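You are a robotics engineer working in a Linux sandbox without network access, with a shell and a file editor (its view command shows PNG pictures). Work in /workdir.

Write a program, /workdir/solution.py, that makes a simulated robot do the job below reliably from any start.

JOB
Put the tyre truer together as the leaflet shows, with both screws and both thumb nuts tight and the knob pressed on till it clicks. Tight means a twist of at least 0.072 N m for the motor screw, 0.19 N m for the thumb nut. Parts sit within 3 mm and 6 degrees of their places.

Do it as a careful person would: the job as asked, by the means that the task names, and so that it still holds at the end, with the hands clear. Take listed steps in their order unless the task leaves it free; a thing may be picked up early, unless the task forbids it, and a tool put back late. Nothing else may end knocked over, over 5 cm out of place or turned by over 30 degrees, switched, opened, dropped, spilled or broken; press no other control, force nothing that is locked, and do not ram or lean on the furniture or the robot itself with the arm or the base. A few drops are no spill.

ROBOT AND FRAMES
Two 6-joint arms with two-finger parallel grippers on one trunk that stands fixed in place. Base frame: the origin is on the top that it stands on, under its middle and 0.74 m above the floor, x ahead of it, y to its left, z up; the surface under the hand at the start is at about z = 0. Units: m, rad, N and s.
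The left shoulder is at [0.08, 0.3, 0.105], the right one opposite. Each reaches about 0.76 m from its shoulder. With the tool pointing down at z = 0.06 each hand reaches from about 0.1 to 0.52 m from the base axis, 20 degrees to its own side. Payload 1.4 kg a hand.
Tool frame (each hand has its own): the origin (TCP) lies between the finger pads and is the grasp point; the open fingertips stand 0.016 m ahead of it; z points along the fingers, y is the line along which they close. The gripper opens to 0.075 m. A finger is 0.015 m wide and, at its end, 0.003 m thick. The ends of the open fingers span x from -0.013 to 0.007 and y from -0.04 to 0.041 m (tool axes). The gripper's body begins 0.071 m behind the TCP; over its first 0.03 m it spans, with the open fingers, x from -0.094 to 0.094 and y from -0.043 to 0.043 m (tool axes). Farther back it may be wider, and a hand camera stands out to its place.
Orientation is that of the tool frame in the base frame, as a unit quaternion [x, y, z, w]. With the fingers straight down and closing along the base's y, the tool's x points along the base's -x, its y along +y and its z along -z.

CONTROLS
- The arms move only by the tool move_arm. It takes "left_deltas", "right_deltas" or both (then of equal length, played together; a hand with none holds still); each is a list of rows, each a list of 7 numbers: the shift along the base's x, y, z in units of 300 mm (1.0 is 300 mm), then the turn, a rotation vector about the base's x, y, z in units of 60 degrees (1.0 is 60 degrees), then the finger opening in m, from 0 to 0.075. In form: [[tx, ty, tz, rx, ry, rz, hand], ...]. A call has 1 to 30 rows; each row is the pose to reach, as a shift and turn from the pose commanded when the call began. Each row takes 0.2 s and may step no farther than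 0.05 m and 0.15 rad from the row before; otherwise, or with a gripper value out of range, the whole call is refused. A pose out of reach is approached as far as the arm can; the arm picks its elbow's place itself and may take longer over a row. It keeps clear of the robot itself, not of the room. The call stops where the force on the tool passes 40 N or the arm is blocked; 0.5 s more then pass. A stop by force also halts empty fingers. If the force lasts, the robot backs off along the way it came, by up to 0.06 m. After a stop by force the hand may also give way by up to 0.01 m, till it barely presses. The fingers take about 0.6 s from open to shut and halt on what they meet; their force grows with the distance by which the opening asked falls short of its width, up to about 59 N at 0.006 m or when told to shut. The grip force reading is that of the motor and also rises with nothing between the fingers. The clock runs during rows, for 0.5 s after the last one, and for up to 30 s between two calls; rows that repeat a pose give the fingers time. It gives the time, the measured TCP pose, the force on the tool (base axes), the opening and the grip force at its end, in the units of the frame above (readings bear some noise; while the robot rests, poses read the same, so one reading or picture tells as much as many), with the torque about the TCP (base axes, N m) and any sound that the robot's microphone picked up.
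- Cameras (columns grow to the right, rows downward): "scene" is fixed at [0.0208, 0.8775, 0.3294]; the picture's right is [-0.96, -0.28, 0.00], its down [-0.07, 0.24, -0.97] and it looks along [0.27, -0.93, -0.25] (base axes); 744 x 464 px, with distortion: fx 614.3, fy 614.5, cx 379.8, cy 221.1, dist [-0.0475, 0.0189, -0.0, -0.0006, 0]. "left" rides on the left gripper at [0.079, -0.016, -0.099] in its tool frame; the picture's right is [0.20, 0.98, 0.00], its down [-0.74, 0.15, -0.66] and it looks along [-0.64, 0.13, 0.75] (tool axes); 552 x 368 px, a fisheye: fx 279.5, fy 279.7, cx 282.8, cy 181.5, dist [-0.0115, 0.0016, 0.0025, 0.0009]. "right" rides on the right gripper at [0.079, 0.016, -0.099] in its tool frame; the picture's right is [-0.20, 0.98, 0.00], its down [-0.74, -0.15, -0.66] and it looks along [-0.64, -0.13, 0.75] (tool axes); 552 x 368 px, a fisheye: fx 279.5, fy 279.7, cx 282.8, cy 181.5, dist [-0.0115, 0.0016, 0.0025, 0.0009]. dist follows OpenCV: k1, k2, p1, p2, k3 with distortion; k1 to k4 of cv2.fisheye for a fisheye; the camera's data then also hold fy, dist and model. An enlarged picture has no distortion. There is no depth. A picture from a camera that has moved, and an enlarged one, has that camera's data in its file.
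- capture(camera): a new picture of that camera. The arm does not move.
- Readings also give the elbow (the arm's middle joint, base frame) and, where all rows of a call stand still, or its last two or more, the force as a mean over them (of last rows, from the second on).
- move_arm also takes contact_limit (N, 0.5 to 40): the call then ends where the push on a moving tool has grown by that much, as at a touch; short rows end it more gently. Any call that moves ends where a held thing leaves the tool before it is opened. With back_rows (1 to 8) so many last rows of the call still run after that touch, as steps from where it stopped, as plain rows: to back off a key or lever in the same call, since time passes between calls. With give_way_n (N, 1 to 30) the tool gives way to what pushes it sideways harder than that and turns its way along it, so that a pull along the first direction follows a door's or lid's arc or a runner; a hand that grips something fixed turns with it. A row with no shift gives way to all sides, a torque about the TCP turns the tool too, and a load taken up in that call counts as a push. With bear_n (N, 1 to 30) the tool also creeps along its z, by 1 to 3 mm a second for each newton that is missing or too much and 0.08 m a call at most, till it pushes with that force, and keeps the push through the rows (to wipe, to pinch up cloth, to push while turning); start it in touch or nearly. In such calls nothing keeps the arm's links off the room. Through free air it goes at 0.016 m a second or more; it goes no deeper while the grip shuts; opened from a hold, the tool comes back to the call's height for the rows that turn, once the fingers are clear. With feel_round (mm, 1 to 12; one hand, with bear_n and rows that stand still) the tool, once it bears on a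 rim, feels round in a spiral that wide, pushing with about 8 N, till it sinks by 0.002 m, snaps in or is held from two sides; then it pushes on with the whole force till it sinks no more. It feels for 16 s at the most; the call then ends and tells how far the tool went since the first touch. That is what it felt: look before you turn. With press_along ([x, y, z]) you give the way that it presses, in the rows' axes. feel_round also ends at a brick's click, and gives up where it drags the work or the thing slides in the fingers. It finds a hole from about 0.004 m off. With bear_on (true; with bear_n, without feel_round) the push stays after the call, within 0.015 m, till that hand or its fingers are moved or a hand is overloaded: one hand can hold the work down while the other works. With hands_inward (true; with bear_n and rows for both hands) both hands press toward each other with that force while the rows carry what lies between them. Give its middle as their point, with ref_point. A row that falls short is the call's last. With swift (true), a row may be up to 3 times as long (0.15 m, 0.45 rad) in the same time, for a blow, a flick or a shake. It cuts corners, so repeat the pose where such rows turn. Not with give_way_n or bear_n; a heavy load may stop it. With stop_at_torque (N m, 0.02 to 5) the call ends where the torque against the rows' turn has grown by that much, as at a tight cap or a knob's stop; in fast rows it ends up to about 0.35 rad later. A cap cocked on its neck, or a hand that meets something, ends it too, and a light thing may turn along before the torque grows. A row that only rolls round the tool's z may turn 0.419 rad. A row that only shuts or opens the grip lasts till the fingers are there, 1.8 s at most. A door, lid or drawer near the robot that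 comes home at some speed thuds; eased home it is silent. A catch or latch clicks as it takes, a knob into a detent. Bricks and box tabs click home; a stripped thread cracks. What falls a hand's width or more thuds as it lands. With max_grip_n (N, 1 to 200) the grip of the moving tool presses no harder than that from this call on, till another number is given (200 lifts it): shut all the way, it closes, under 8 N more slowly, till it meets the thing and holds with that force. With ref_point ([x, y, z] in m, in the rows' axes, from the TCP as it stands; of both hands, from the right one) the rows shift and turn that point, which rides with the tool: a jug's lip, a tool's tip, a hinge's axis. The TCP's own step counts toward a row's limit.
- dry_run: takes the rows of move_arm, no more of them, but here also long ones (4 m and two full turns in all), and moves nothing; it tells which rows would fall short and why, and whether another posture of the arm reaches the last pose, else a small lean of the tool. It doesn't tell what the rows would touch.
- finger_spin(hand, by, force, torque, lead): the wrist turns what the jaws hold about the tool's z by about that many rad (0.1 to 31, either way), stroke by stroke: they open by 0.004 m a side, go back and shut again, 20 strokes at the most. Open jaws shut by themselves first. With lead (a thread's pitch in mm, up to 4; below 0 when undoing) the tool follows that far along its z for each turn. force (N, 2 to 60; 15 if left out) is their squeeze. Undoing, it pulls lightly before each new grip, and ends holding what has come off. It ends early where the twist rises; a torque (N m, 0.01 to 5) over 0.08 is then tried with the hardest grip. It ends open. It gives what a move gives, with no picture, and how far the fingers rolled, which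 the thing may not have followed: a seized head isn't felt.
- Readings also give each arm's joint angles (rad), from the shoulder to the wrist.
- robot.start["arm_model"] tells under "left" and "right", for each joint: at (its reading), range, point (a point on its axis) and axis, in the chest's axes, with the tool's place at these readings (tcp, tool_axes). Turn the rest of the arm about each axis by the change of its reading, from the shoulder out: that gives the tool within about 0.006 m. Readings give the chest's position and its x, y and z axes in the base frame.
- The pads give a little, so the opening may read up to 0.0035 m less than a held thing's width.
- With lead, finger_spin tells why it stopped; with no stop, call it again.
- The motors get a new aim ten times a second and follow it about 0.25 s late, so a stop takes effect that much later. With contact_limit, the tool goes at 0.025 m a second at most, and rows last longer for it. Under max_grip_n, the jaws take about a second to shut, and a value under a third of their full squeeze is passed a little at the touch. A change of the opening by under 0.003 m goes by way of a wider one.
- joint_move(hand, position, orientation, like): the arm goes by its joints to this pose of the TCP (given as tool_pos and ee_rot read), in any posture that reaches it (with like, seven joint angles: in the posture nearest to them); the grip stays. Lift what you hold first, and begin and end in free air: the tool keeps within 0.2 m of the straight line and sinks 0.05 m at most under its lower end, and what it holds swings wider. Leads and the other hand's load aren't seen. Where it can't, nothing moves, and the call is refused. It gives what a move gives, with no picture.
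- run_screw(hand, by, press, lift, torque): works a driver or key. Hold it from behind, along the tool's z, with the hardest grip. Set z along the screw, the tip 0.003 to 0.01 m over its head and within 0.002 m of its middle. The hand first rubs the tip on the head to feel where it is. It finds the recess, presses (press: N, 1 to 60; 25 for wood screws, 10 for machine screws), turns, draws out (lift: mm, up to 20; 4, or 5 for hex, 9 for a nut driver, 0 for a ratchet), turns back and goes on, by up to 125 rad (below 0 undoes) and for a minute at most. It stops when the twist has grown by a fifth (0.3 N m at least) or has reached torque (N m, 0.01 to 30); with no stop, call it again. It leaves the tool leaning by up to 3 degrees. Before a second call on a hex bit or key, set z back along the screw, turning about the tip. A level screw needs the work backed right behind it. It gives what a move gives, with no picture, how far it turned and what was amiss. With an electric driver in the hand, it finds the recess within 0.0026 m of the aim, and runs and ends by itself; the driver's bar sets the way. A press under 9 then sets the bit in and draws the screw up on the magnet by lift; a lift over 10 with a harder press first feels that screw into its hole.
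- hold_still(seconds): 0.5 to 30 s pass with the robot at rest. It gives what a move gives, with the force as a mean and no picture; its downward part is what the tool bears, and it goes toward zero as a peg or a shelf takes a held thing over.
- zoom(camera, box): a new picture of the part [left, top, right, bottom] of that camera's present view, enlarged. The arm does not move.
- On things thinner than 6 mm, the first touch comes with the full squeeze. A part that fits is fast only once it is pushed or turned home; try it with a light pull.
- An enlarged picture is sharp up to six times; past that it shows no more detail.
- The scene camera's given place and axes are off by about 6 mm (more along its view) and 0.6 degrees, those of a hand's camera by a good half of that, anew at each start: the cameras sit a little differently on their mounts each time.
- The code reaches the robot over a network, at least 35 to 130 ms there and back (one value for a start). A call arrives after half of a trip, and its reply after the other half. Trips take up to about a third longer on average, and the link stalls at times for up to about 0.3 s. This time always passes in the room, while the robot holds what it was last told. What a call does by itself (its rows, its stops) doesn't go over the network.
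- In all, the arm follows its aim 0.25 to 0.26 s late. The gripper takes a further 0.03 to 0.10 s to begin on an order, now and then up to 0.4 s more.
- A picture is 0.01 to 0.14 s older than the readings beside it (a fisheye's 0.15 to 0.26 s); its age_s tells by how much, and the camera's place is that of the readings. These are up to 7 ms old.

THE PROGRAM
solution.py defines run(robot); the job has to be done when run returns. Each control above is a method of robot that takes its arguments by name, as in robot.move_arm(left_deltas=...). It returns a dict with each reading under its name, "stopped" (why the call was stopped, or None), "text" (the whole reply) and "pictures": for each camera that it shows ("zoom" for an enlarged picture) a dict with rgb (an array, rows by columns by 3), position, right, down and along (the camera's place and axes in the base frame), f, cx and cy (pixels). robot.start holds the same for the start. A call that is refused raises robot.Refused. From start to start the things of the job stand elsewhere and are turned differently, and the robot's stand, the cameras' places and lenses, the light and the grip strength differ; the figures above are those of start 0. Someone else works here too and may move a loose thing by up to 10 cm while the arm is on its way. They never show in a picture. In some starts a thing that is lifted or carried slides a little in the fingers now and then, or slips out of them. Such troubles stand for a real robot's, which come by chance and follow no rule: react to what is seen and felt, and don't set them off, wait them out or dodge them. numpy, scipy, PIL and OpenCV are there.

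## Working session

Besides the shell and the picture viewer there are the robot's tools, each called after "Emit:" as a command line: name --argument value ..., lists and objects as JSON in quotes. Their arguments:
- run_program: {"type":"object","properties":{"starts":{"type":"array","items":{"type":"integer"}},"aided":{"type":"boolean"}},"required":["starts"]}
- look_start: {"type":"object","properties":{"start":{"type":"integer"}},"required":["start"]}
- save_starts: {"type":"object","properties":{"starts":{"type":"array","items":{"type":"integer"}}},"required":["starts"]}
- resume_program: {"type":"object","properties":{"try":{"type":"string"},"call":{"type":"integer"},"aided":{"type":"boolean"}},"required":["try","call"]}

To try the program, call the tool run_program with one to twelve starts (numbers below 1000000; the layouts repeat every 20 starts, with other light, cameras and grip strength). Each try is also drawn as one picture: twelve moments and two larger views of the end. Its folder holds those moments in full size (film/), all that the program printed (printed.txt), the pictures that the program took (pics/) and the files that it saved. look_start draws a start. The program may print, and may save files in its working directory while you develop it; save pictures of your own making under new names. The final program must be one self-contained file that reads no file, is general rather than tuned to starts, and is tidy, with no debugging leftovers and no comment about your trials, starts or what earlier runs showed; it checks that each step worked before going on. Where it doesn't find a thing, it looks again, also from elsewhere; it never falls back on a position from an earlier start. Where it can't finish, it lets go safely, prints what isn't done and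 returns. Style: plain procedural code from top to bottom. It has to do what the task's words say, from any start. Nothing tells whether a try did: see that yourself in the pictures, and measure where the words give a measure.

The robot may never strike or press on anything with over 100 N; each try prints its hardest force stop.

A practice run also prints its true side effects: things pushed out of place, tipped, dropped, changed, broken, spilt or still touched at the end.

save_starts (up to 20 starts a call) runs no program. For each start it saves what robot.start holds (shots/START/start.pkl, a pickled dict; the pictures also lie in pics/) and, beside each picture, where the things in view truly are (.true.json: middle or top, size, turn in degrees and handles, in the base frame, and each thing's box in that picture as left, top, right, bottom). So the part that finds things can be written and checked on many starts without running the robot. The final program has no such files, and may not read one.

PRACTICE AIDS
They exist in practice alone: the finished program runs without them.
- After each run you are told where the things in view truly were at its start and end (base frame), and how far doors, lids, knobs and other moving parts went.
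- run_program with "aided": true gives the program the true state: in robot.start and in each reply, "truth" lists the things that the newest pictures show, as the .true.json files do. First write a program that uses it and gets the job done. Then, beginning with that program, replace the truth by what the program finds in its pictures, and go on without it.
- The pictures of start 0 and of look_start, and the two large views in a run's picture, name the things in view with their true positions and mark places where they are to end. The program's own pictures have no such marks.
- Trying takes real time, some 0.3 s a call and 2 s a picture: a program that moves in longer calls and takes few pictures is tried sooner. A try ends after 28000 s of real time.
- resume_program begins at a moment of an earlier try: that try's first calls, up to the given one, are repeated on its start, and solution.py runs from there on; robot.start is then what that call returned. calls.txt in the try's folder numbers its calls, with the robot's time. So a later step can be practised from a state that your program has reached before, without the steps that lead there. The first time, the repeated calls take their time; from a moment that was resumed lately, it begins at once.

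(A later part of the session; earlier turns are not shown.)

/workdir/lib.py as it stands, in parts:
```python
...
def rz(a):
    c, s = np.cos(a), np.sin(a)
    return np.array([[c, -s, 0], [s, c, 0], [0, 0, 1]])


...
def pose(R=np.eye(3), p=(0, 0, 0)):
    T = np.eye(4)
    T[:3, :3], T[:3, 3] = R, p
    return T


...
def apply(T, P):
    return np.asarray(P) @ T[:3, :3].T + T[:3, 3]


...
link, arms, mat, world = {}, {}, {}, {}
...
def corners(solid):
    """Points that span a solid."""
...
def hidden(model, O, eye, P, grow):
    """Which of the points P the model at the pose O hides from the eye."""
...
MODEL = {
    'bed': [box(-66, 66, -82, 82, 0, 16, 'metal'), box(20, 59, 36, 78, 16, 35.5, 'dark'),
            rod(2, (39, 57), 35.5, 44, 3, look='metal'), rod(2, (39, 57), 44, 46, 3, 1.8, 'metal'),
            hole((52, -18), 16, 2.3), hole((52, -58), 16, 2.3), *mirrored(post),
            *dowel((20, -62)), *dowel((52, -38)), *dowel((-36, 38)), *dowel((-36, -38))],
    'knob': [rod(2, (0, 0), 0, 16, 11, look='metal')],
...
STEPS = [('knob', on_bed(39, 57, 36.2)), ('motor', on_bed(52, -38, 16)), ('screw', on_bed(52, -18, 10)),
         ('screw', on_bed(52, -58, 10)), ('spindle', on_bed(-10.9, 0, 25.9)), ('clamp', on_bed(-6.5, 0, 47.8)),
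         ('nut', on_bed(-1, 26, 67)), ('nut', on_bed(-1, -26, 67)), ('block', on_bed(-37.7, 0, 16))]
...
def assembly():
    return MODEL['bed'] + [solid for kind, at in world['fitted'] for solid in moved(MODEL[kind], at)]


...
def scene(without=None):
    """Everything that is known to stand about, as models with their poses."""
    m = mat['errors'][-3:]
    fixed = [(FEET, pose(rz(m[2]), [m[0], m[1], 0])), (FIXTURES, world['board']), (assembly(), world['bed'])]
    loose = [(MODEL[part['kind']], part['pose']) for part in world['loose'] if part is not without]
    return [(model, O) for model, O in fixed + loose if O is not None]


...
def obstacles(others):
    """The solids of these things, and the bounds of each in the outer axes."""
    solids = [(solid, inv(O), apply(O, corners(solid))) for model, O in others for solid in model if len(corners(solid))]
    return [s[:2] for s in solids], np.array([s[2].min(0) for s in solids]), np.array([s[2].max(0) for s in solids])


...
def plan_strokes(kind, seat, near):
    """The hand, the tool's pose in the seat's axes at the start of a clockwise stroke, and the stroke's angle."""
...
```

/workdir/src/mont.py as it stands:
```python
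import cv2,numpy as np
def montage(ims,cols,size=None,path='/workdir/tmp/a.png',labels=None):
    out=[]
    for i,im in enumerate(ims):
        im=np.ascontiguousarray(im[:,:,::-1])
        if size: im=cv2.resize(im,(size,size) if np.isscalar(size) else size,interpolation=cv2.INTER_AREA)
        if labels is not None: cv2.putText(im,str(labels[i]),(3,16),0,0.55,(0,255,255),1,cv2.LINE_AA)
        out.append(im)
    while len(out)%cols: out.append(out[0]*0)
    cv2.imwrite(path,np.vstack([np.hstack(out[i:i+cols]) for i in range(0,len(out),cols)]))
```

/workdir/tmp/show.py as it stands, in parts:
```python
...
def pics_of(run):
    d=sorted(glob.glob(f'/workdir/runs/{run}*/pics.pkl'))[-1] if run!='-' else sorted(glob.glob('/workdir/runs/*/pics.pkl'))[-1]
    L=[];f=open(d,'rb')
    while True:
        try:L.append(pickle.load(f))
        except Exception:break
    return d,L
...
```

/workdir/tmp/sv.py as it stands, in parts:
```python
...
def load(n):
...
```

```bash
cd /workdir; grep -vE "travel|      bed|pic " runs/036_start37/log.txt | cut -c1-170 | sed -n '1,20p'; echo ...; grep -vE "travel|      bed" runs/036_start37/log.txt | cut -c1-170 | awk '/CHECKPOINT step2/{f=1} f' | head -130
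```

```text
71 tips [[ 0.07 -2.73 -8.71]
 [ 0.09 -2.74 -8.81]
 [ 0.04 -2.74 -8.71]
 [-0.02 -2.71 -8.79]]
142 tips [[-0.89 -0.72 -1.51]
 [-0.86 -0.72 -1.43]
 [-0.87 -0.71 -1.6 ]
 [-0.9  -0.72 -1.46]]
145 slip [0. 0. 0.]
147 found bed 0.76 [374.2   18.03   6.  ]
149 found motor 0.81 (array([205.09, 105.12,   6.3 ]), -36, 7)
150 found block 0.87 (array([ 212.26, -233.78,    6.69]), 127, 0)
152 found spindle 0.76 (array([ 404.79, -281.3 ,    6.44]), -7, 1)
153 found clamp 0.75 (array([505.96, 113.07,   6.  ]), -100, 0)
154 found knob 0.91 (array([270.06, 192.03,   6.  ]), 0, 0)
154 found nut 0.9 (array([222.12, 186.13,   6.  ]), 0, 0)
154 found nut 0.87 (array([215.14,   1.94,   6.  ]), 0, 0)
155 found screw 0.85 (array([251.12, 251.83,   6.  ]), 0, 0)
156 found screw 0.81 (array([ 304.17, -141.45,    6.  ]), 0, 0)
160 PLAN knob left 0 0.2 0.5 stage False t 82.3
...
343 CHECKPOINT step2 call 133 t 163.6 pic 39 cpu 15.0
343 PLAN screw left 1 0.0 2.5 stage False t 163.6
354     look screw [ 0.02  0.19 -0.    0.   -0.    0.  ] 0.91 True
358     line up [-0.34  0.21 -1.48  0.91  1.96 -0.23]
366     look screw [ 0.12  0.09 -0.    0.   -0.    0.  ] 0.89 True
366     at grasp [-0.35 -0.96 -0.12  0.36  5.84 -6.14]
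369   gripped screw 7.7 56.5
374       in hand [-0.31 -0.74  0.15 68.07 -7.17 -9.9 ] 0.93
387       in hand [-0.08 -0.03  0.06  7.7   2.07 -1.1 ] 0.85
394     line up [ -1.41  -2.64   2.24  -5.01  -2.93 -13.98]
401     line up [ 0.03  0.35  0.9  -2.08  2.62  1.19]
406     line up [ 0.48  0.57 -3.44 -0.53  1.24  2.98]
410       in hand [-0.05  0.01 -0.01  3.07 -0.87 -0.45] 0.91
420       in hand [-0.09  0.05  0.04 -0.32 -1.76  0.03] 0.84
420     try 0 [ 0.64 -0.41 -5.29 -6.04 -8.29 -2.47] F [ 0.2 -0.5  0.1]
429       in hand [ 0.1   0.01  0.04  2.77 -3.17 -0.43] 0.83
429     pushed 0.0 4.96 F [ 1.8 -1.3  2.7]
437 strokes left 135.0 lean 0.18 yaw 29.99
449     over seat [-0.06 -0.09  5.13  0.   -0.   -0.  ] 0.9
454     line up [-0.27 -1.93  2.29 -2.73 -7.46 -9.66]
459     line up [-0.94 -1.7  -0.13 -1.7   1.68 -0.53]
467     over seat [ 0.01 -0.03  5.11  0.   -0.   -0.  ] 0.96
467     start [-0.39  0.27  1.36  0.65  2.14 -3.47] lead [-1.22 -2.95  2.51] F [ 4.1 -2.9  0.2] lag [ 3.24  3.35  5.12 -3.18  1.04  5.25]
477   stroke 1 height 5.11 twist [-0.06 -0.01  0.02] F [-5.3  6.  -2.3] gap 7.7 55.4 t 223.0
492     over seat [ 0.   -0.01  4.63 -0.   -0.   -0.  ] 0.92
492     start [ 3.49  5.28 -4.06  6.47  0.47 25.01] lead [ 0.52 -0.59  0.48] F [ 2.9 -2.1  1.3] lag [ -1.94   2.6  -10.97   7.52  -5.24  -7.83]
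497     start [-1.48 -0.15 -0.62  2.16  1.89  2.51] lead [-0.22 -0.66  0.17] F [ 1.7 -1.1  0.6] lag [  2.59   6.03 -11.83   7.02  -1.81   1.66]
509   stroke 2 height 4.63 twist [-0.05  0.01  0.09] F [ 0.7  0.6 -0.3] gap 7.7 56.3 t 239.2
523     over seat [-0.   -0.    4.34 -0.   -0.   -0.  ] 0.98
523     start [ 2.36  2.92  0.69  3.83  0.26 18.69] lead [ 0.96 -0.59  0.51] F [ 1.9 -1.7  1.1] lag [-2.21  1.99  0.24 -2.6  -4.24 -8.16]
528     start [-1.98 -0.59 -1.27  1.2   2.25  0.84] lead [-0.03 -0.88 -0.12] F [ 1.4 -1.3  0.6] lag [  1.62   4.55 -11.81   9.38   0.16   1.75]
542   stroke 3 height 4.34 twist [-0.09 -0.04  0.09] F [-10.4   9.4  -0.7] gap 7.7 56.5 t 254.7
559     over seat [-0.04  0.04  4.1  -0.   -0.   -0.  ] 0.96
559     start [ 1.85  2.78 -1.08  2.96  1.51 17.82] lead [ 0.89 -0.59 -0.66] F [-0.2 -0.4  1. ] lag [-1.64  0.25 -3.67  1.87 -2.25 -5.41]
563     start [-2.41  0.   -1.89  6.04  7.33 -1.28] lead [-0.31 -0.59 -0.67] F [ 1.1 -0.4  1.7] lag [ 1.17 -2.47 -4.65  2.2   0.08  5.41]
576   stroke 4 height 4.1 twist [-0.06 -0.05  0.04] F [-2.3  1.8  0.7] gap 7.4 56.2 t 270.6
589     over seat [0.  0.  2.6 0.  0.  0. ] 0.0
589 TROUBLE the screw is not on its pins
699 found bed 0.74 [374.78  17.73   6.  ]
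699 found block 0.87 (array([ 212.02, -233.25,    5.62]), 127, 0)
700 found spindle 0.78 (array([ 405.12, -277.76,    6.62]), -7, 1)
701 found clamp 0.73 (array([505.96, 113.06,   6.  ]), -100, 0)
702 found nut 0.89 (array([222.1, 186. ,   6. ]), 0, 0)
704 found nut 0.86 (array([215.14,   1.93,   6.  ]), 0, 0)
705 found screw 0.82 (array([ 304.16, -141.41,    6.  ]), 0, 0)
707 found screw 0.42 (array([297.33, 205.03,  10.97]), 9, 91)
708 strokes left 135.0 lean 0.18 yaw 29.94
719     over seat [-0.12 -0.14  4.19  0.   -0.   -0.  ] 0.93
722     line up [-0.94 -0.74  1.97 -1.61 -5.83 -6.26]
725     line up [-0.08 -1.96 -0.02 -3.97 -1.26  2.25]
731     over seat [-0.01  0.01  3.91  0.   -0.   -0.  ] 0.97
731     start [-0.17 -0.15  0.01 -0.01  3.15 -1.98] lead [-0.95 -2.37  1.66] F [ 3.3 -0.9  1.1] lag [ 3.44  4.48 -0.29  1.06  2.28  0.01]
743   stroke 1 height 3.91 twist [ 0.07 -0.22  0.11] F [-6.3  6.  -0.4] gap 7.7 55.7 t 382.3
758     over seat [-0.    0.    3.44 -0.   -0.   -0.  ] 0.16
758 TROUBLE the screw is not on its pins
859 found bed 0.74 [375.    17.61   6.  ]
860 found block 0.87 (array([ 211.99, -233.37,    5.74]), 127, 0)
861 found spindle 0.78 (array([ 405.21, -277.8 ,    6.42]), -7, 1)
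862 found clamp 0.74 (array([505.89, 113.07,   6.  ]), -100, 0)
863 found nut 0.89 (array([222.13, 186.05,   6.  ]), 0, 0)
865 found nut 0.87 (array([215.09,   1.87,   6.  ]), 0, 0)
866 found screw 0.81 (array([ 304.11, -141.42,    6.  ]), 0, 0)
868 found screw 0.39 (array([493.64, 109.31,   9.  ]), -102, 80)
870 found screw 0.39 (array([493.64, 109.31,   9.  ]), -102, 80)
873 found screw 0.39 (array([493.64, 109.31,   9.  ]), -102, 80)
963 found screw 0.45 (array([ 417.89, -272.38,    8.56]), 162, 76)
966 found screw 0.45 (array([ 417.89, -272.38,    8.56]), 162, 76)
1046 found screw 0.32 (array([  88.4 , -403.97,    1.03]), 96, 79)
1047 TROUBLE a screw was not found
1122 found bed 0.74 [375.01  17.65   6.  ]
1123 found block 0.87 (array([ 212.02, -233.28,    5.58]), 127, 0)
1124 found spindle 0.79 (array([ 405.31, -277.75,    6.39]), 173, 1)
1125 found clamp 0.73 (array([505.94, 113.1 ,   6.  ]), -100, 0)
1127 found nut 0.89 (array([222.08, 185.99,   6.  ]), 0, 0)
1128 found nut 0.86 (array([215.11,   1.91,   6.  ]), 0, 0)
1130 found screw 0.81 (array([ 304.16, -141.46,    6.  ]), 0, 0)
1132 found screw 0.37 (array([499.3 , 132.  ,   7.62]), -99, 79)
1135 found screw 0.37 (array([499.3 , 132.  ,   7.62]), -99, 79)
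1137 found screw 0.37 (array([499.3 , 132.  ,   7.62]), -99, 79)
1214 found screw 0.29 (array([ 528.98, -208.94,    9.56]), -87, 76)
1216 found screw 0.29 (array([ 528.98, -208.94,    9.56]), -87, 76)
1299 found screw 0.35 (array([495.17, 108.94,   7.33]), -103, 81)
1299 TROUBLE a screw was not found
1379 found bed 0.74 [374.97  17.62   6.  ]
1380 found block 0.87 (array([ 212.03, -233.31,    5.67]), 127, 0)
1380 found spindle 0.78 (array([ 405.17, -277.77,    6.56]), -7, 1)
1381 found clamp 0.74 (array([505.96, 113.04,   6.  ]), -100, 0)
1383 found nut 0.9 (array([222.12, 186.01,   6.  ]), 0, 0)
1384 found nut 0.86 (array([215.12,   1.89,   6.  ]), 0, 0)
1385 found screw 0.81 (array([ 304.16, -141.42,    6.  ]), 0, 0)
1387 found screw 0.41 (array([494.51, 108.88,   8.09]), -102, 77)
1389 found screw 0.41 (array([494.51, 108.88,   8.09]), -102, 77)
1391 found screw 0.41 (array([494.51, 108.88,   8.09]), -102, 77)
1472 found screw 0.28 (array([ 522.57, -199.46,    6.  ]), 0, 0)
1474 found screw 0.28 (array([ 522.57, -199.46,    6.  ]), 0, 0)
1566 found screw 0.29 (array([496.01, 114.19,   7.62]), -102, 78)
1566 TROUBLE a screw was not found
1566 END t 1068.9 cpu 120.96
```

```bash
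cd /workdir; grep -vE "travel" runs/036_start47/log.txt | cut -c1-170 | awk '/CHECKPOINT step2/{f=1} f' | grep -v found| head -130; cd tmp; python - <<'EOF'
from show import *
for r in ('036_start37','036_start47'):
    d,L=pics_of(r); print([(i,p['tag']) for i,p in enumerate(L) if p['tag']=='seat'])
EOF
```

```text
361 CHECKPOINT step2 call 142 t 188.7 pic 41 cpu 15.96
362 PLAN screw left 4 0.5 2.7 stage False t 188.7
376     look screw [-0.26 -0.35 -0.    0.   -0.   -0.  ] 0.77 True
380     line up [-1.06  2.36 -1.29  0.91 -3.36  6.37]
387     look screw [-0.12  0.04 -0.    0.    0.   -0.  ] 0.98 True
387     at grasp [ 0.33  0.69 -0.23 -1.69  0.97  1.53]
391   gripped screw 7.8 59.0
398       in hand [-0.02  0.12  0.16  2.64  1.28  0.82] 0.93
416       in hand [-0.08  0.03  0.05  0.12  0.22  0.04] 0.93
416       bed [-0.19 -0.05 -2.12] 0.77
423     line up [-0.88 -2.07 -2.6  -6.27  5.23 -5.49]
428     line up [-0.93 -0.39  0.99  2.24  2.93 -6.17]
434     line up [ 0.16 -0.3  -0.41 -0.43 -2.83 -1.89]
437       in hand [-0.08 -0.    0.08 -0.67 -0.25 -0.21] 0.93
437       bed [-0.07  0.05 -0.92] 0.8
444       in hand [ 0.18  0.02 -0.06 -4.27 10.16 -1.27] 0.94
444       bed [ 0.08 -0.07  1.66] 0.78
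444     try 0 [ -0.1   -0.06  -5.43 -10.58   6.38  -9.75] F [2.1 0.2 1.7]
452       in hand [ 0.19 -0.02 -0.02 -3.55 10.5  -1.06] 0.94
452       bed [-0.03 -0.   -0.41] 0.77
452     pushed 0.0 5.54 F [ 3.5 -0.5  2.5]
459 strokes left 135.0 lean 0.18 yaw 29.93
466       bed [0.04 0.13 1.56] 0.8
466     over seat [-0.02 -0.25  5.02  0.   -0.   -0.  ] 0.91
471     line up [-0.95 -1.64  0.4  -0.46 -4.56 -5.98]
475     line up [-0.24 -0.64  1.56 -4.54  0.62  4.12]
482       bed [-0.08  0.03 -1.23] 0.74
482     over seat [ 0.06 -0.17  4.88  0.   -0.   -0.  ] 0.94
482     start [ 0.04 -0.14 -0.3  -0.1   3.23 -5.5 ] lead [-0.99 -2.01  1.52] F [ 3.5 -2.8  0.7] lag [ 1.66  2.51 -1.37  0.86  2.62  3.17]
493   stroke 1 height 4.88 twist [-0.09 -0.09  0.03] F [-1.6  1.7  0.1] gap 7.8 59.2 t 258.9
510       bed [ 0.47 -0.49  1.94] 0.71
510     over seat [-0.   -0.02  4.69 -0.   -0.   -0.  ] 0.91
510     start [ 2.83  4.26 -0.93  5.97  0.68 15.01] lead [0.43 0.12 1.05] F [ 2.9 -2.4  0.9] lag [-2.62  1.62 -2.3  -1.33 -3.06 -4.06]
514     start [-0.42 -1.82  0.14 -0.26 -4.72 -5.89] lead [ 0.22 -0.79  1.12] F [-1.2  0.5  0.3] lag [ 2.6   2.68 -0.31  3.85 -3.03  2.1 ]
525   stroke 2 height 4.69 twist [-0.08  0.02  0.04] F [ 2.6 -2.3  1.1] gap 7.8 59.3 t 274.8
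539       bed [-0.16  0.23  1.03] 0.72
539     over seat [-0.02  0.01  4.44 -0.   -0.    0.  ] 0.9
539     start [ 1.74  3.19 -1.3   2.4  -0.41 14.42] lead [1.09 0.56 0.47] F [ 0.9 -0.4  1. ] lag [-1.84  3.18 -6.85  4.58 -4.47 -6.32]
545     start [-2.03 -1.24 -1.37 -0.59  3.83 -5.45] lead [ 0.07 -0.06 -0.22] F [ 2.3 -0.5  0.3] lag [  0.21   6.36 -15.41  11.71   1.28   4.62]
555   stroke 3 height 4.44 twist [0.03 0.07 0.02] F [ 7.2 -5.4  1.4] gap 7.8 59.1 t 290.6
569       bed [ 0.27 -0.19 -0.76] 0.71
569     over seat [-0.04  0.03  4.22 -0.   -0.   -0.  ] 0.95
569     start [ 2.22  2.07  0.79  1.85 -3.45 13.24] lead [1.18 0.56 0.18] F [ 1.8 -1.8  0.4] lag [-2.68  4.14 -6.3   4.54 -3.86 -6.59]
574     start [-1.2  -1.38 -1.87  3.2   3.01 -2.02] lead [ 0.58 -0.13 -0.76] F [0.7 0.1 1. ] lag [ 1.84 -0.42 -4.87  4.87 -2.77 -0.05]
586   stroke 4 height 4.22 twist [-0.12  0.    0.02] F [-1.3  1.1 -0.9] gap 7.8 59.4 t 306.0
599       bed [-0.08 -0.11  1.18] 0.73
599     over seat [-0.01 -0.    3.8  -0.   -0.   -0.  ] 0.93
599     start [ 1.32  2.52 -1.71  2.2  -2.08 10.91] lead [ 1.24  0.56 -0.84] F [ 0.3 -0.8  1.2] lag [ -1.94   5.72 -18.78  15.49  -4.14  -3.78]
611   stroke 5 height 3.8 twist [-0.07  0.03  0.08] F [ 0.9 -0.4  1.2] gap 7.8 58.9 t 318.6
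621       bed [ 0.    0.01 -1.23] 0.68
621     over seat [-0.08  0.1   3.66 -0.   -0.   -0.  ] 0.96
621     start [ 0.94  1.53 -0.26  5.    0.76  7.13] lead [ 1.49  0.56 -0.84] F [ 1.4 -1.3  1.3] lag [-1.48 -0.93 -1.98  1.44 -5.5  -4.83]
630   stroke 6 height 3.66 twist [0.13 0.06 0.09] F [ 5.  -5.4  4.9] gap 7.8 59.3 t 331.0
643       bed [ 0.41 -0.1   0.37] 0.67
643     over seat [-0.05  0.05  3.28 -0.   -0.   -0.  ] 0.91
643     start [0.7  0.98 0.23 0.26 1.33 5.92] lead [ 1.49  0.56 -0.72] F [ 3.6 -2.3  0.9] lag [-1.72  0.59 -3.14  3.47 -1.   -0.89]
653   stroke 7 height 3.28 twist [-0.06  0.09  0.04] F [ 6.7 -5.1  2.6] gap 7.8 58.9 t 343.6
666       bed [-0.   -0.12 -0.79] 0.7
666     over seat [ 0.01 -0.    3.26  0.   -0.   -0.  ] 0.84
666     start [ 0.25  1.9  -1.49  0.85 -1.48  6.53] lead [ 1.49  0.56 -0.84] F [ 1.3 -1.6  1.5] lag [ -2.49   6.   -20.    15.42  -2.5   -2.87]
679   stroke 8 height 3.26 twist [-0.07  0.07  0.05] F [ 2.9 -2.3  3.4] gap 7.5 59.1 t 356.2
691       bed [ 0.13 -0.05 -1.49] 0.69
691     over seat [ 0.06 -0.07  2.11 -0.    0.   -0.  ] 0.78
691     start [ 0.34  2.41 -2.58  3.71  2.28  6.69] lead [ 1.49  0.56 -0.84] F [ 0.7 -1.2  1.6] lag [ -3.54   1.24 -11.42   7.83  -3.32  -3.26]
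695     start [-2.53 -0.95 -2.49  3.12  0.59 -5.79] lead [ 0.22  0.08 -0.84] F [ 0.6 -1.7  1.4] lag [  1.14   7.08 -24.9   19.26  -2.15   2.14]
702     start [-0.36 -2.18  0.16 -2.94 -4.08 -3.38] lead [ 0.04 -1.01 -0.76] F [ 7.2 -5.   4.3] lag [  2.12   8.15 -16.7   16.07  -0.16   2.61]
714   stroke 9 height 2.11 twist [0.13 0.13 0.06] F [ 2.1 -1.3  1.2] gap 7.5 58.7 t 374.9
730 bed share 0.44
731       bed [ -1.11   0.03 -10.44] 0.72
731     over seat [-0.09  0.12  3.19 -0.   -0.    0.  ] 0.79
731     start [0.53 1.46 1.36 3.5  2.69 3.27] lead [ 0.3  -0.28 -0.08] F [ 1.4 -1.1  1.5] lag [-0.83 -2.58  2.68 -0.85 -2.57 -4.45]
746   stroke 10 height 3.19 twist [-0.02  0.05  0.04] F [ 2.1 -2.1  0.1] gap 7.8 59.1 t 388.7
760       bed [ 0.1   0.04 -0.73] 0.72
760     over seat [ 1.22 -1.63  1.79  0.    0.   -0.  ] 0.49
760     start [ 1.89  1.55 -0.03 -0.48 -3.27  6.94] lead [ 1.25  0.5  -0.09] F [ 1.3 -2.4  0.8] lag [-1.36  4.93 -3.55  4.2  -2.62 -0.66]
780   stroke 11 height 1.79 twist [-0.02  0.07  0.05] F [ 2.2 -0.8  1. ] gap 7.8 59.0 t 403.9
795       bed [ 0.11 -0.29  0.69] 0.68
795     over seat [ 0.43 -1.64  2.55  0.   -0.   -0.  ] 0.55
795     start [ 1.81  1.05  0.87  1.47 -2.93  6.1 ] lead [1.49 0.56 0.34] F [-2.8  1.1  0.1] lag [-1.19  2.1  -4.13  7.12 -4.87 -1.11]
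811   stroke 12 height 2.55 twist [-0.02  0.05  0.08] F [ 2.1 -2.6 -0.1] gap 7.5 59.0 t 417.0
825       bed [ 0.16 -0.02 -0.49] 0.71
825     over seat [ 0.01 -0.01  3.04  0.    0.   -0.  ] 0.54
825     start [ 1.3   1.59  1.39  3.38  2.   13.11] lead [1.49 0.56 1.04] F [ 6.3 -6.1  2.1] lag [-2.58  0.32  2.55 -2.89 -4.9  -6.65]
838   stroke 13 height 3.04 twist [ 0.07 -0.06  0.08] F [-4.4  2.6 -0.9] gap 7.5 58.7 t 429.6
849       bed [ 0.26 -0.22 -0.29] 0.69
849     over seat [ 0.02 -0.03  3.47  0.    0.   -0.  ] 0.39
849 TROUBLE the screw is not on its pins
957 strokes left 135.0 lean 0.18 yaw 29.34
969       bed [-0.27 -0.09  0.46] 0.76
970     over seat [-0.02 -0.01  1.53 -0.   -0.    0.  ] 0.86
974     line up [-0.15 -1.07 -0.49 -1.25 -3.8  -2.45]
977     line up [-1.21 -1.05  0.12 -4.95 -0.2  -4.35]
983       bed [ 0.19 -0.07 -0.83] 0.68
983     over seat [ 0.85 -1.28  2.21  0.    0.   -0.  ] 0.48
983     start [ 0.44 -0.56  0.3  -1.16  2.3   1.84] lead [-0.93 -2.08 -0.17] F [ 3.5 -2.7  2.2] lag [  0.87   4.19 -10.66  10.41   3.63   0.33]
992   stroke 1 height 2.21 twist [ 0.04 -0.01  0.03] F [-3.9  3.8  0.6] gap 7.5 59.4 t 543.9
1005       bed [-0.47 -0.68 -7.38] 0.66
1005     over seat [ 0.01 -0.01  2.99  0.    0.   -0.  ] 0.46
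1005     start [ 2.34  2.87  1.28  6.41 -4.05  6.18] lead [ 0.24 -0.65  0.47] F [ 4.7 -4.3  1.8] lag [-0.26  5.18 -9.85  7.09 -5.73 -5.12]
1010     start [-0.5  -1.48  1.05  2.05 -0.5   2.71] lead [-0.01 -1.39  1.  ] F [ 3.1 -2.9  0.5] lag [ 3.03  4.09 -1.66  1.29 -3.85 -2.34]
1020   stroke 2 height 2.99 twist [-0.04  0.01  0.06] F [ 2.9 -4.2  1.6] gap 7.5 59.3 t 559.5
1030 bed share 0.46
1030       bed [ -0.88  -0.56 -18.98] 0.7
1030     over seat [-1.6   1.59  2.88  0.    0.   -0.  ] 0.44
1030     start [ 0.7   2.07 -1.64  5.21  0.16 -9.23] lead [ 0.34 -0.35  0.18] F [ 1.8 -2.1  1. ] lag [-1.69  2.8  -8.48  6.67 -5.66 -1.58]
1038   stroke 3 height 2.88 twist [0.19 0.01 0.08] F [-2.2  3.  -0.1] gap 7.1 58.8 t 572.8
1048       bed [-0.18 -0.12 -0.07] 0.67
1048     over seat [ 0.01 -0.02  3.02  0.    0.   -0.  ] 0.47
1048     start [ 1.75  1.48  1.25  1.28 -0.1  14.46] lead [1.22 0.39 0.8 ] F [ 1.6 -1.4  1.1] lag [-1.84  2.02 -0.43  1.96 -2.3  -1.42]
1057 CUT stopped in row 16 (left hand): the torque grew by the amount asked; the commanded pose is now the measured one {} aim [-0.74  0.77 -0.53 -0.4  -0.13 -1.  ] read 
1057   stroke 4 height 3.02 twist [-0.04 -0.06 -0.05] F [ 0.5  0.6 -0.4] gap 7.5 58.9 t 586.8
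1064       bed [0.37 0.05 0.89] 0.68
1064     over seat [-1.65  1.66  2.56 -0.   -0.   -0.  ] 0.61
1064     start [ 0.69  2.05 -3.11  3.81  7.2   5.92] lead [ 1.35  0.7  -0.75] F [ 0.9 -1.3 -0.3] lag [-3.8  -1.05 -7.26  5.42  0.86  4.02]
1068     start [-2.33 -1.5   0.76  1.51  3.58 -5.75] lead [ 0.19 -0.05 -0.38] F [ 3.2 -1.7  2.8] lag [ 0.09  0.57 -2.03  0.12  3.51  7.6 ]
1079   stroke 5 height 2.56 twist [ 0.05 -0.03  0.21] F [-0.6  0.   0.9] gap 7.1 59.2 t 603.2
1089       bed [-0.29 -0.21 -0.21] 0.7
1089     over seat [ 0.02 -0.03  3.    0.    0.   -0.  ] 0.49
1089     start [ 2.02  2.89  1.35  3.81  0.62 12.12] lead [1.2 0.7 0.3] F [ 4.7 -3.9  2.8] lag [-4.44  0.8  -0.95 -0.65 -0.84  0.72]
1093     start [-2.39 -1.77 -2.1   2.82  1.47 -9.09] lead [ 0.   -0.19 -0.75] F [ 1.6 -1.3  1.2] lag [  1.99   4.4  -14.    10.67   0.18  10.22]
1097     start [-1.1  -1.45  1.17 -1.86 -2.17 -3.88] lead [-0.55 -0.92 -0.16] F [ 3.9 -2.4  1.5] lag [ 1.97  5.36 -8.79  8.14  2.58  8.59]
1100 CUT stopped in row 5 (left hand): the torque grew by the amount asked; the commanded pose is now the measured one {} aim [-0.74  0.77 -0.53 -0.4  -0.13 -1.  ] read [
1100   stroke 6 height 3.0 twist [-0.09  0.08 -0.1 ] F [0.2 1.2 0.2] gap 7.1 59.4 t 619.1
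1106       bed [0.24 0.15 0.33] 0.68
1106     over seat [ 1.6  -1.6   1.33  0.    0.   -0.  ] 0.32
1106 TROUBLE the screw is not on its pins
1912 END t 1317.1 cpu 129.55
[(30, 'seat'), (38, 'seat'), (46, 'seat'), (47, 'seat'), (48, 'seat'), (49, 'seat'), (50, 'seat'), (51, 'seat'), (74, 'seat'), (75, 'seat'), (76, 'seat')]
[(32, 'seat'), (40, 'seat'), (48, 'seat'), (49, 'seat'), (50, 'seat'), (51, 'seat'), (52, 'seat'), (53, 'seat'), (54, 'seat'), (55, 'seat'), (56, 'seat'), (57, 'seat'), (58, 'seat'), (59, 'seat'), (60, 'seat'), (61, 'seat'), (62, 'seat'), (85, 'seat'), (86, 'seat'), (87, 'seat'), (88, 'seat'), (89, 'seat'), (90, 'seat'), (91, 'seat'), (92, 'seat')]
```

```bash
cd /workdir/tmp; python show.py 036_start37 '[48,49,50,51,75,76]'; cp a.png b.png; python show.py 036_start47 '[54,56,57,58,59,60,61,62,85,86,88,92]'
```

```text
/workdir/runs/036_start37/pics.pkl 275
/workdir/runs/036_start47/pics.pkl 291
```

View /workdir/tmp/b.png

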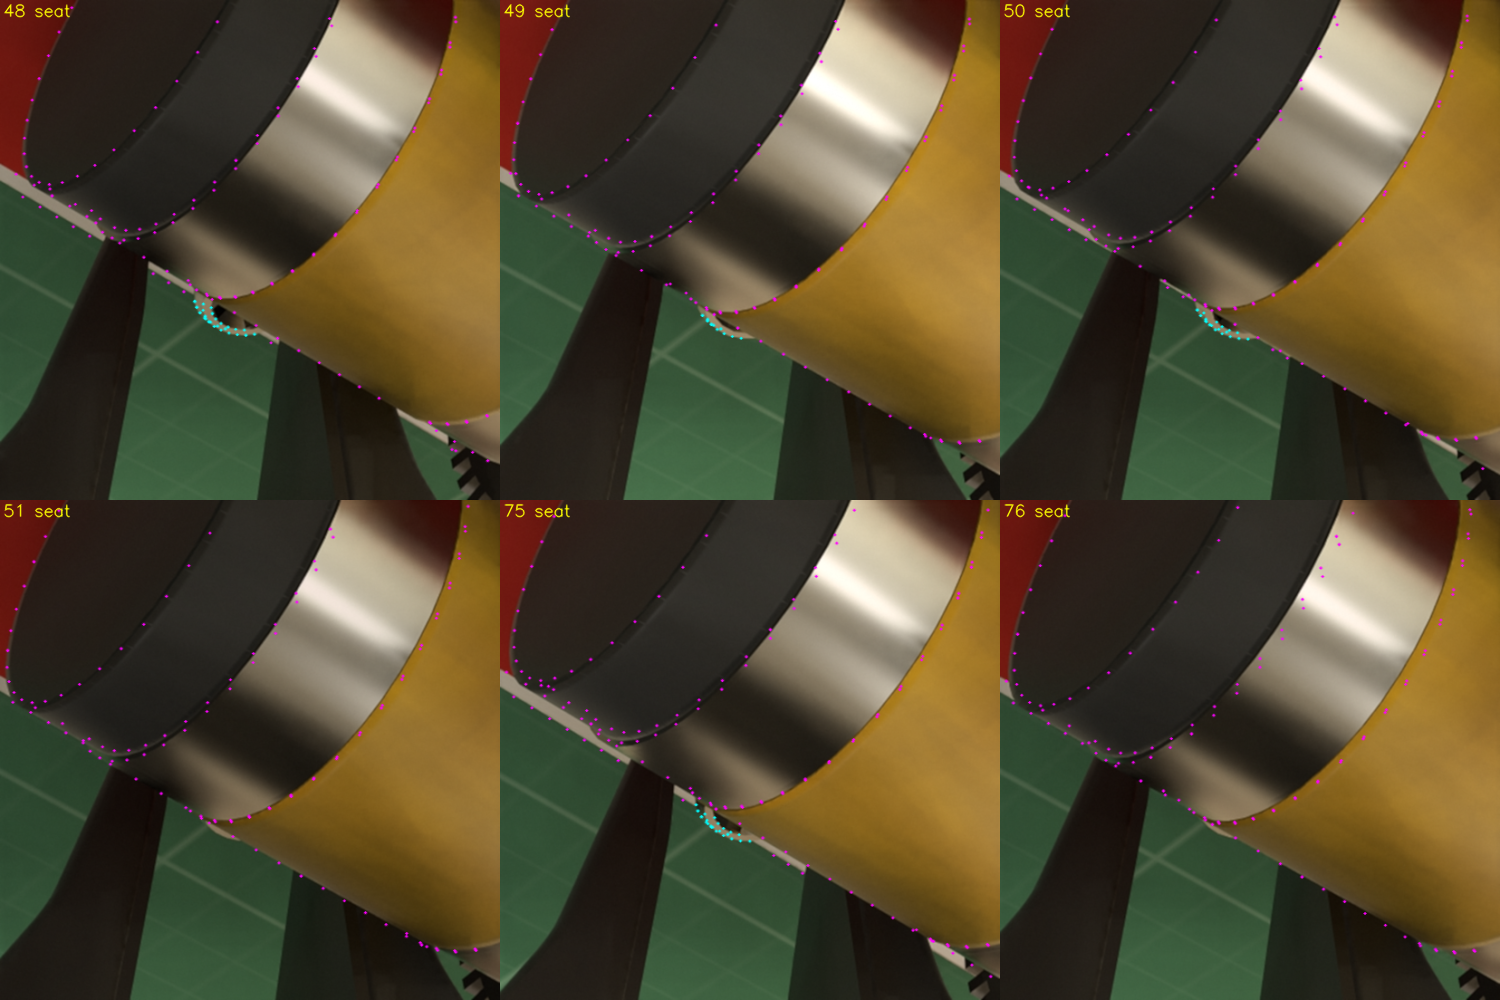

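View /workdir/tmp/a.png

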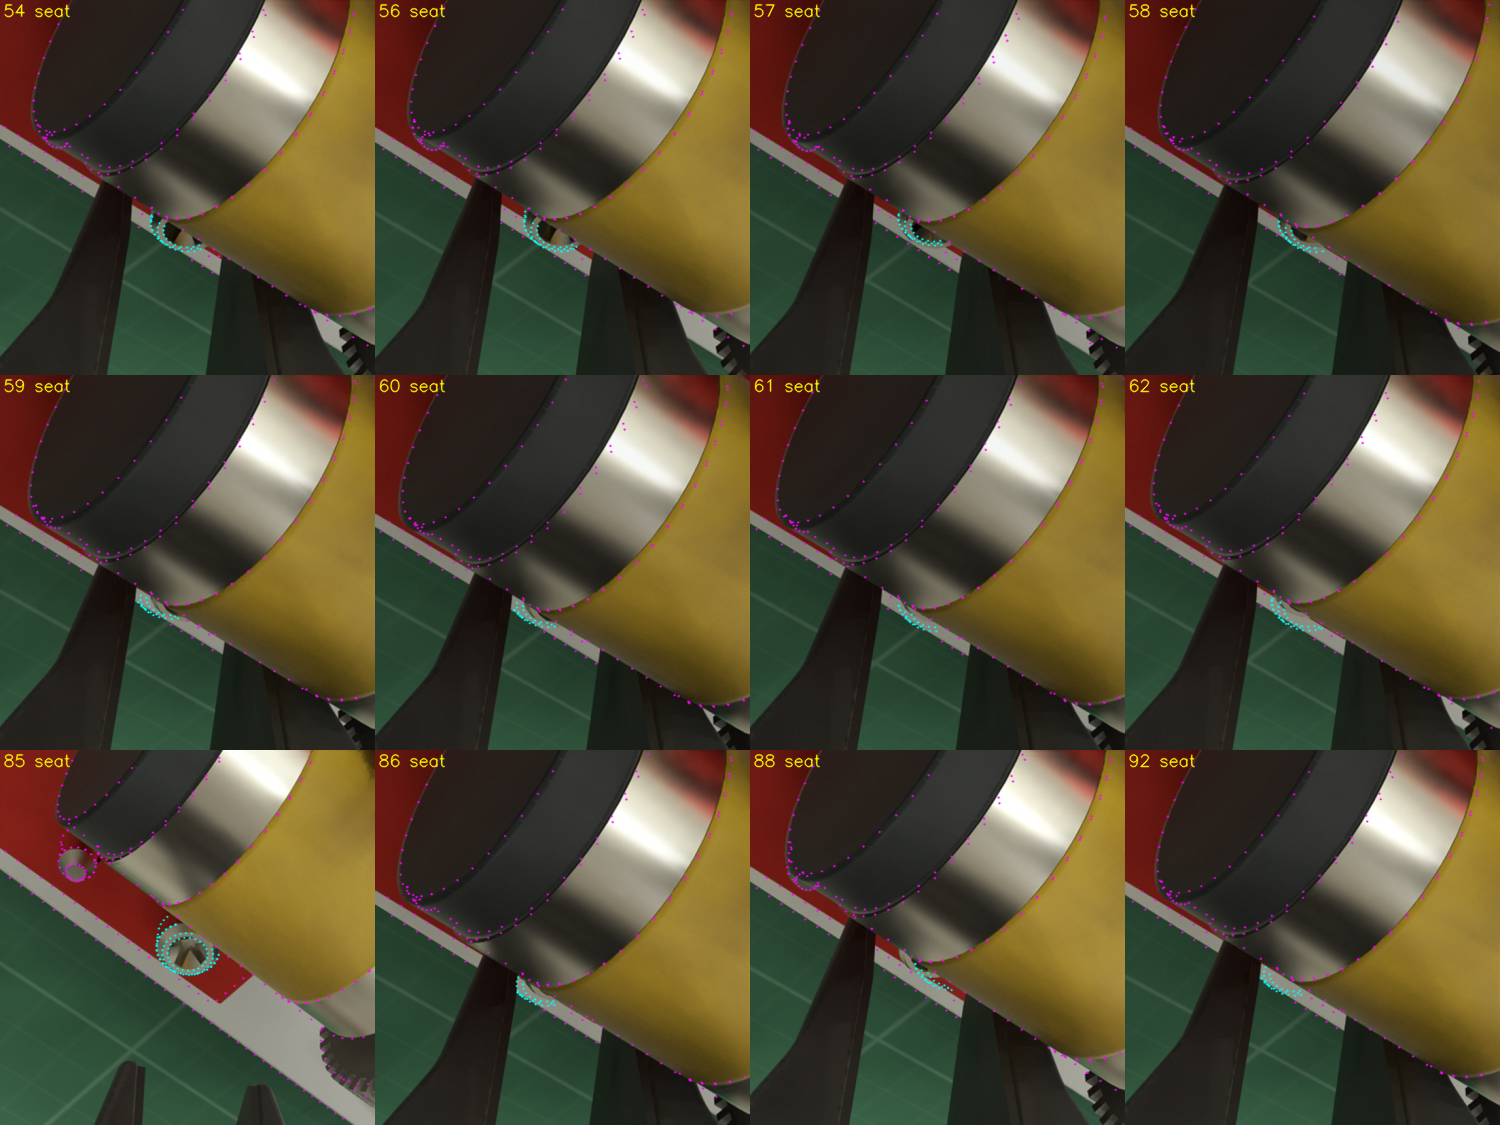

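```bash
cd /workdir/tmp; cat > vis1.py <<'EOF'
from pl import *
import glob
for d in sorted(glob.glob('/workdir/runs/03[36]_start*')):
    s=pickle.load(open(d+'/survey.pkl','rb'));arms.update(s['arms']);mat.update(s['mat']);world.update(s['world']);world['failed']=[]
    line=d[-7:]
    for kind,at in STEPS:
        part=[p for p in world['loose'] if p['kind']==kind]
        if not part:break
        part=part[0];seat=world['bed']@at
        world['loose']=[p for p in world['loose'] if p is not part]
        if kind=='screw':
            h,G,sw=plan_strokes(kind,seat,obstacles(scene()))
            rim=apply(seat,corners(MODEL[kind][3])[16:])
            v=[(~hidden(assembly(),world['bed'],(seat@pose(rz(-a))@G@arms[h]['mount'])[:3,3],rim,0.001)).sum() for a in np.arange(0,sw,.26)]
            line+=f' | {h[0]} {np.degrees(sw):.0f} l{np.arccos(-G[2,2]):.2f} {" ".join(map(str,v))}'
        world['fitted'].append((kind,at))
        if len(world['fitted'])==4:break
    print(line,flush=True)
EOF
python vis1.py
```

```text
start20 | l 180 l0.10 16 16 16 9 0 0 0 0 0 0 7 16 16 | l 150 l0.26 16 16 16 16 0 0 0 9 16 16 16
start21 | r 172 l0.10 16 16 13 5 0 0 0 0 0 7 16 16 | r 188 l0.10 16 16 16 16 16 16 16 7 4 11 16 16 16
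start22 | r 120 l0.18 16 16 9 0 0 0 0 0 0 | r 188 l0.10 16 16 16 16 16 16 16 6 4 11 16 16 16
start23 | r 172 l0.10 16 16 13 5 0 0 0 0 0 7 16 16 | r 180 l0.10 16 16 16 16 16 16 16 7 3 9 16 16 16
start24 | r 180 l0.10 16 16 8 0 0 0 0 0 0 7 16 16 16 | r 195 l0.10 16 16 16 16 16 16 16 0 0 11 16 16 16 16
start25 | l 172 l0.10 16 16 16 5 0 0 0 0 0 1 13 16 | l 195 l0.10 16 16 16 16 16 16 16 0 2 11 16 16 16 16
start26 | r 172 l0.10 16 16 15 7 0 0 0 3 0 9 16 16 | r 180 l0.10 16 16 16 16 16 16 16 9 6 13 16 16 16
start27 | l 135 l0.18 0 0 0 0 0 0 0 11 16 16 | r 172 l0.10 16 16 16 16 16 16 16 6 6 13 16 16
start28 | l 135 l0.18 0 0 0 0 0 0 0 10 16 16 | l 127 l0.26 16 16 16 6 0 0 7 16 16
start29 | r 172 l0.10 16 16 10 0 0 0 0 0 0 5 16 16 | r 188 l0.10 16 16 16 16 16 16 16 5 0 9 16 16 16
start30 | r 158 l0.10 16 16 9 0 0 0 0 0 0 7 16 | l 195 l0.10 16 16 16 16 16 16 11 3 9 16 16 16 16 16
start31 | l 180 l0.10 16 16 16 13 5 0 0 0 1 0 9 16 16 | l 195 l0.10 16 16 16 16 16 16 16 6 6 13 16 16 16 16
start32 | r 165 l0.10 16 16 15 5 0 0 0 0 0 7 16 16 | r 180 l0.10 16 16 16 16 16 16 16 8 4 11 16 16 16
start33 | r 172 l0.10 16 16 16 7 0 0 0 3 0 9 16 16 | r 188 l0.10 16 16 16 16 16 16 16 9 6 13 16 16 16
start34 | l 142 l0.10 16 7 0 0 0 0 0 5 16 16 | l 195 l0.10 16 16 16 16 16 16 10 3 9 16 16 16 16 16
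start35 | r 172 l0.10 16 16 11 3 0 0 0 0 0 7 16 16 | r 180 l0.10 16 16 16 16 16 16 16 6 4 11 16 16 16
start36 | r 172 l0.10 16 16 11 5 0 0 0 0 0 9 16 16 | r 188 l0.10 16 16 16 16 16 16 16 6 6 11 16 16 16
start37 | l 135 l0.18 0 0 0 0 0 0 0 11 16 16 | r 158 l0.18 16 16 16 16 16 16 16 11 0 0 10
start38 | r 165 l0.10 16 16 15 7 0 0 0 0 0 7 16 16 | r 180 l0.10 16 16 16 16 16 16 16 8 6 11 16 16 16
start39 | r 158 l0.10 16 16 16 7 0 0 0 0 0 7 16 | l 195 l0.10 16 16 16 16 16 16 14 6 10 16 16 16 16 16
start44 | r 180 l0.10 16 16 13 5 0 0 0 0 0 7 16 16 16 | r 195 l0.10 16 16 16 16 16 16 16 6 4 11 16 16 16 16
start45 | l 172 l0.10 16 16 16 9 3 0 0 3 2 7 16 16 | l 195 l0.10 16 16 16 16 16 16 16 8 9 16 16 16 16 16
start46 | r 172 l0.10 16 16 13 5 0 0 0 1 0 9 16 16 | r 180 l0.10 16 16 16 16 16 16 16 6 6 13 16 16 16
start47 | l 135 l0.18 0 0 0 0 0 0 0 11 16 16 | r 172 l0.10 16 16 16 16 16 16 16 7 3 9 16 16
```

```bash
cd /workdir; grep -vE "pic " runs/036_start44/log.txt | cut -c1-170 | awk '/found bed/{f=1} f' | head -75
```

```text
144 found bed 0.52 [ 376.92 -128.31    6.  ]
145 found motor 0.76 (array([463.59,  29.97,   6.  ]), -132, 0)
146 found block 0.77 (array([ 467.95, -472.13,    6.  ]), 71, 0)
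147 found spindle 0.8 (array([ 436.3 , -270.51,    6.37]), 63, 0)
149 found clamp 0.92 (array([ 237.63, -398.41,    5.49]), -136, 6)
150 found knob 0.92 (array([380.63,  43.52,   6.  ]), 0, 0)
151 found nut 0.86 (array([ 357.49, -262.74,    6.  ]), 0, 0)
151 found nut 0.85 (array([378.57,  -4.37,   6.  ]), 0, 0)
152 found screw 0.85 (array([250.3,  57.3,   6. ]), 0, 0)
153 found screw 0.81 (array([348.7 ,  47.91,   6.  ]), 0, 0)
158 PLAN knob right 0 0.5 0.5 stage False t 84.0
162   travel right z 0.09 to [380.63  43.52  43.5 ] t 90.1
167     look knob [-0.09 -0.18  0.    0.   -0.    0.  ] 0.88 True
172     line up [-2.31  1.09 -3.36 -0.28 -0.32  5.71]
180     look knob [0.12 0.04 0.   0.   0.   0.  ] 0.87 True
180     at grasp [-0.6  -0.08 -0.34 -0.95  1.69  2.95]
183   gripped knob 21.1 55.2
187       in hand [ 0.35  0.11 -0.3   3.64  4.26 -0.01] 0.74
191   travel right z 0.09 to [418.02 -73.17  83.11] t 101.7
196       in hand [ 0.07 -0.04  0.01 -0.49  2.29  0.  ] 0.72
196 bed share 0.21
196 TROUBLE the bed is not where it was
202   travel right z 0.11 to [ 264.78 -249.61   37.12] t 106.6
206       in hand [ 0.09  0.   -0.13 -0.46 -0.78  0.  ] 0.78
212     line up [-0.31 -0.2  -1.49 -0.83  4.23 -2.15]
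219     set down [ 0.44 -0.54 -0.73 -1.41 -1.68 -5.12] [0.6 0.  2.4]
227     set down [-0.86 -0.09 -0.52 -1.85 -3.26 -3.19] [-0.1  0.4  5.8]
234   travel right z 0.08 to [ 250. -420.  170.] t 122.8
237   travel left z 0.17 to [330. 240. 170.] t 125.4
241   travel left z 0.17 to [440. 260. 170.] t 127.6
245   travel left z 0.17 to [370.   284.18 170.  ] t 131.1
250   travel left z 0.17 to [360.   284.18 170.  ] t 132.3
254   travel left z 0.17 to [250.   284.18 170.  ] t 134.3
260   travel left z 0.17 to [280. 260. 170.] t 139.9
265   travel left z 0.17 to [240. 240. 170.] t 141.9
269   travel left z 0.17 to [240. 120. 170.] t 144.1
272   travel left z 0.17 to [220.  20. 170.] t 146.3
276   travel left z 0.17 to [340.  20. 170.] t 149.3
282   travel left z 0.17 to [420.  80. 170.] t 151.8
287   travel left z 0.17 to [250.   284.18 170.  ] t 154.8
288   travel right z 0.17 to [ 330. -240.  170.] t 157.4
294   travel right z 0.17 to [ 440. -260.  170.] t 159.4
298   travel right z 0.17 to [ 370. -350.  170.] t 162.5
302   travel right z 0.17 to [ 360. -490.  170.] t 164.7
305   travel right z 0.17 to [ 250. -400.  170.] t 166.9
312   travel right z 0.17 to [ 280. -260.  170.] t 175.4
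314   travel right z 0.17 to [ 240. -240.  170.] t 177.5
318   travel right z 0.17 to [ 240. -120.  170.] t 179.5
321   travel right z 0.17 to [220. -20. 170.] t 181.7
325   travel right z 0.17 to [340. -20. 170.] t 184.7
329   travel right z 0.17 to [420. -80. 170.] t 187.3
335   travel right z 0.17 to [ 250. -420.  170.] t 190.7
336 found bed 0.57 [ 380.27 -127.09    6.  ]
337 found motor 0.77 (array([463.6 ,  29.93,   6.  ]), -132, 0)
338 found block 0.77 (array([ 467.99, -472.13,    6.  ]), 71, 0)
339 found spindle 0.81 (array([ 439.61, -272.15,    6.19]), -117, 0)
340 found clamp 0.92 (array([ 237.87, -398.23,    5.62]), -136, 6)
341 found knob 0.95 (array([ 265.57, -249.44,    6.  ]), 0, 0)
343 found nut 0.85 (array([378.61,  -4.47,   6.  ]), 0, 0)
345 found nut 0.83 (array([ 357.51, -262.75,    6.  ]), 0, 0)
347 found screw 0.84 (array([250.39,  57.34,   6.  ]), 0, 0)
349 found screw 0.79 (array([348.85,  47.85,   6.  ]), 0, 0)
349 PLAN knob right 1 0.0 0.8 stage False t 190.7
359   travel right z 0.08 to [ 264.05 -249.84   43.38] t 206.1
366     look knob [0.44 0.25 0.   0.   0.   0.  ] 0.88 True
371     line up [ 0.1  -1.5  -1.4  -0.73  2.66 -3.41]
378     look knob [-0.35 -0.15  0.    0.    0.    0.  ] 0.83 True
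378     at grasp [-0.88  0.5  -0.09  0.16  3.69 -2.29]
382   gripped knob 21.1 54.8
388       in hand [ 0.45  0.1  -0.36  0.78  9.28 -0.13] 0.85
394   travel right z 0.1 to [420.23 -71.9   84.16] t 219.0
399       in hand [ 0.04  0.02 -0.04 -2.91 -1.53  0.46] 0.85
399 bed share 0.25
399       bed [ 1.23  1.62 31.42] 0.76
404     line up [ 1.27 -1.31 -3.06 -0.16  1.24 -4.44]
```

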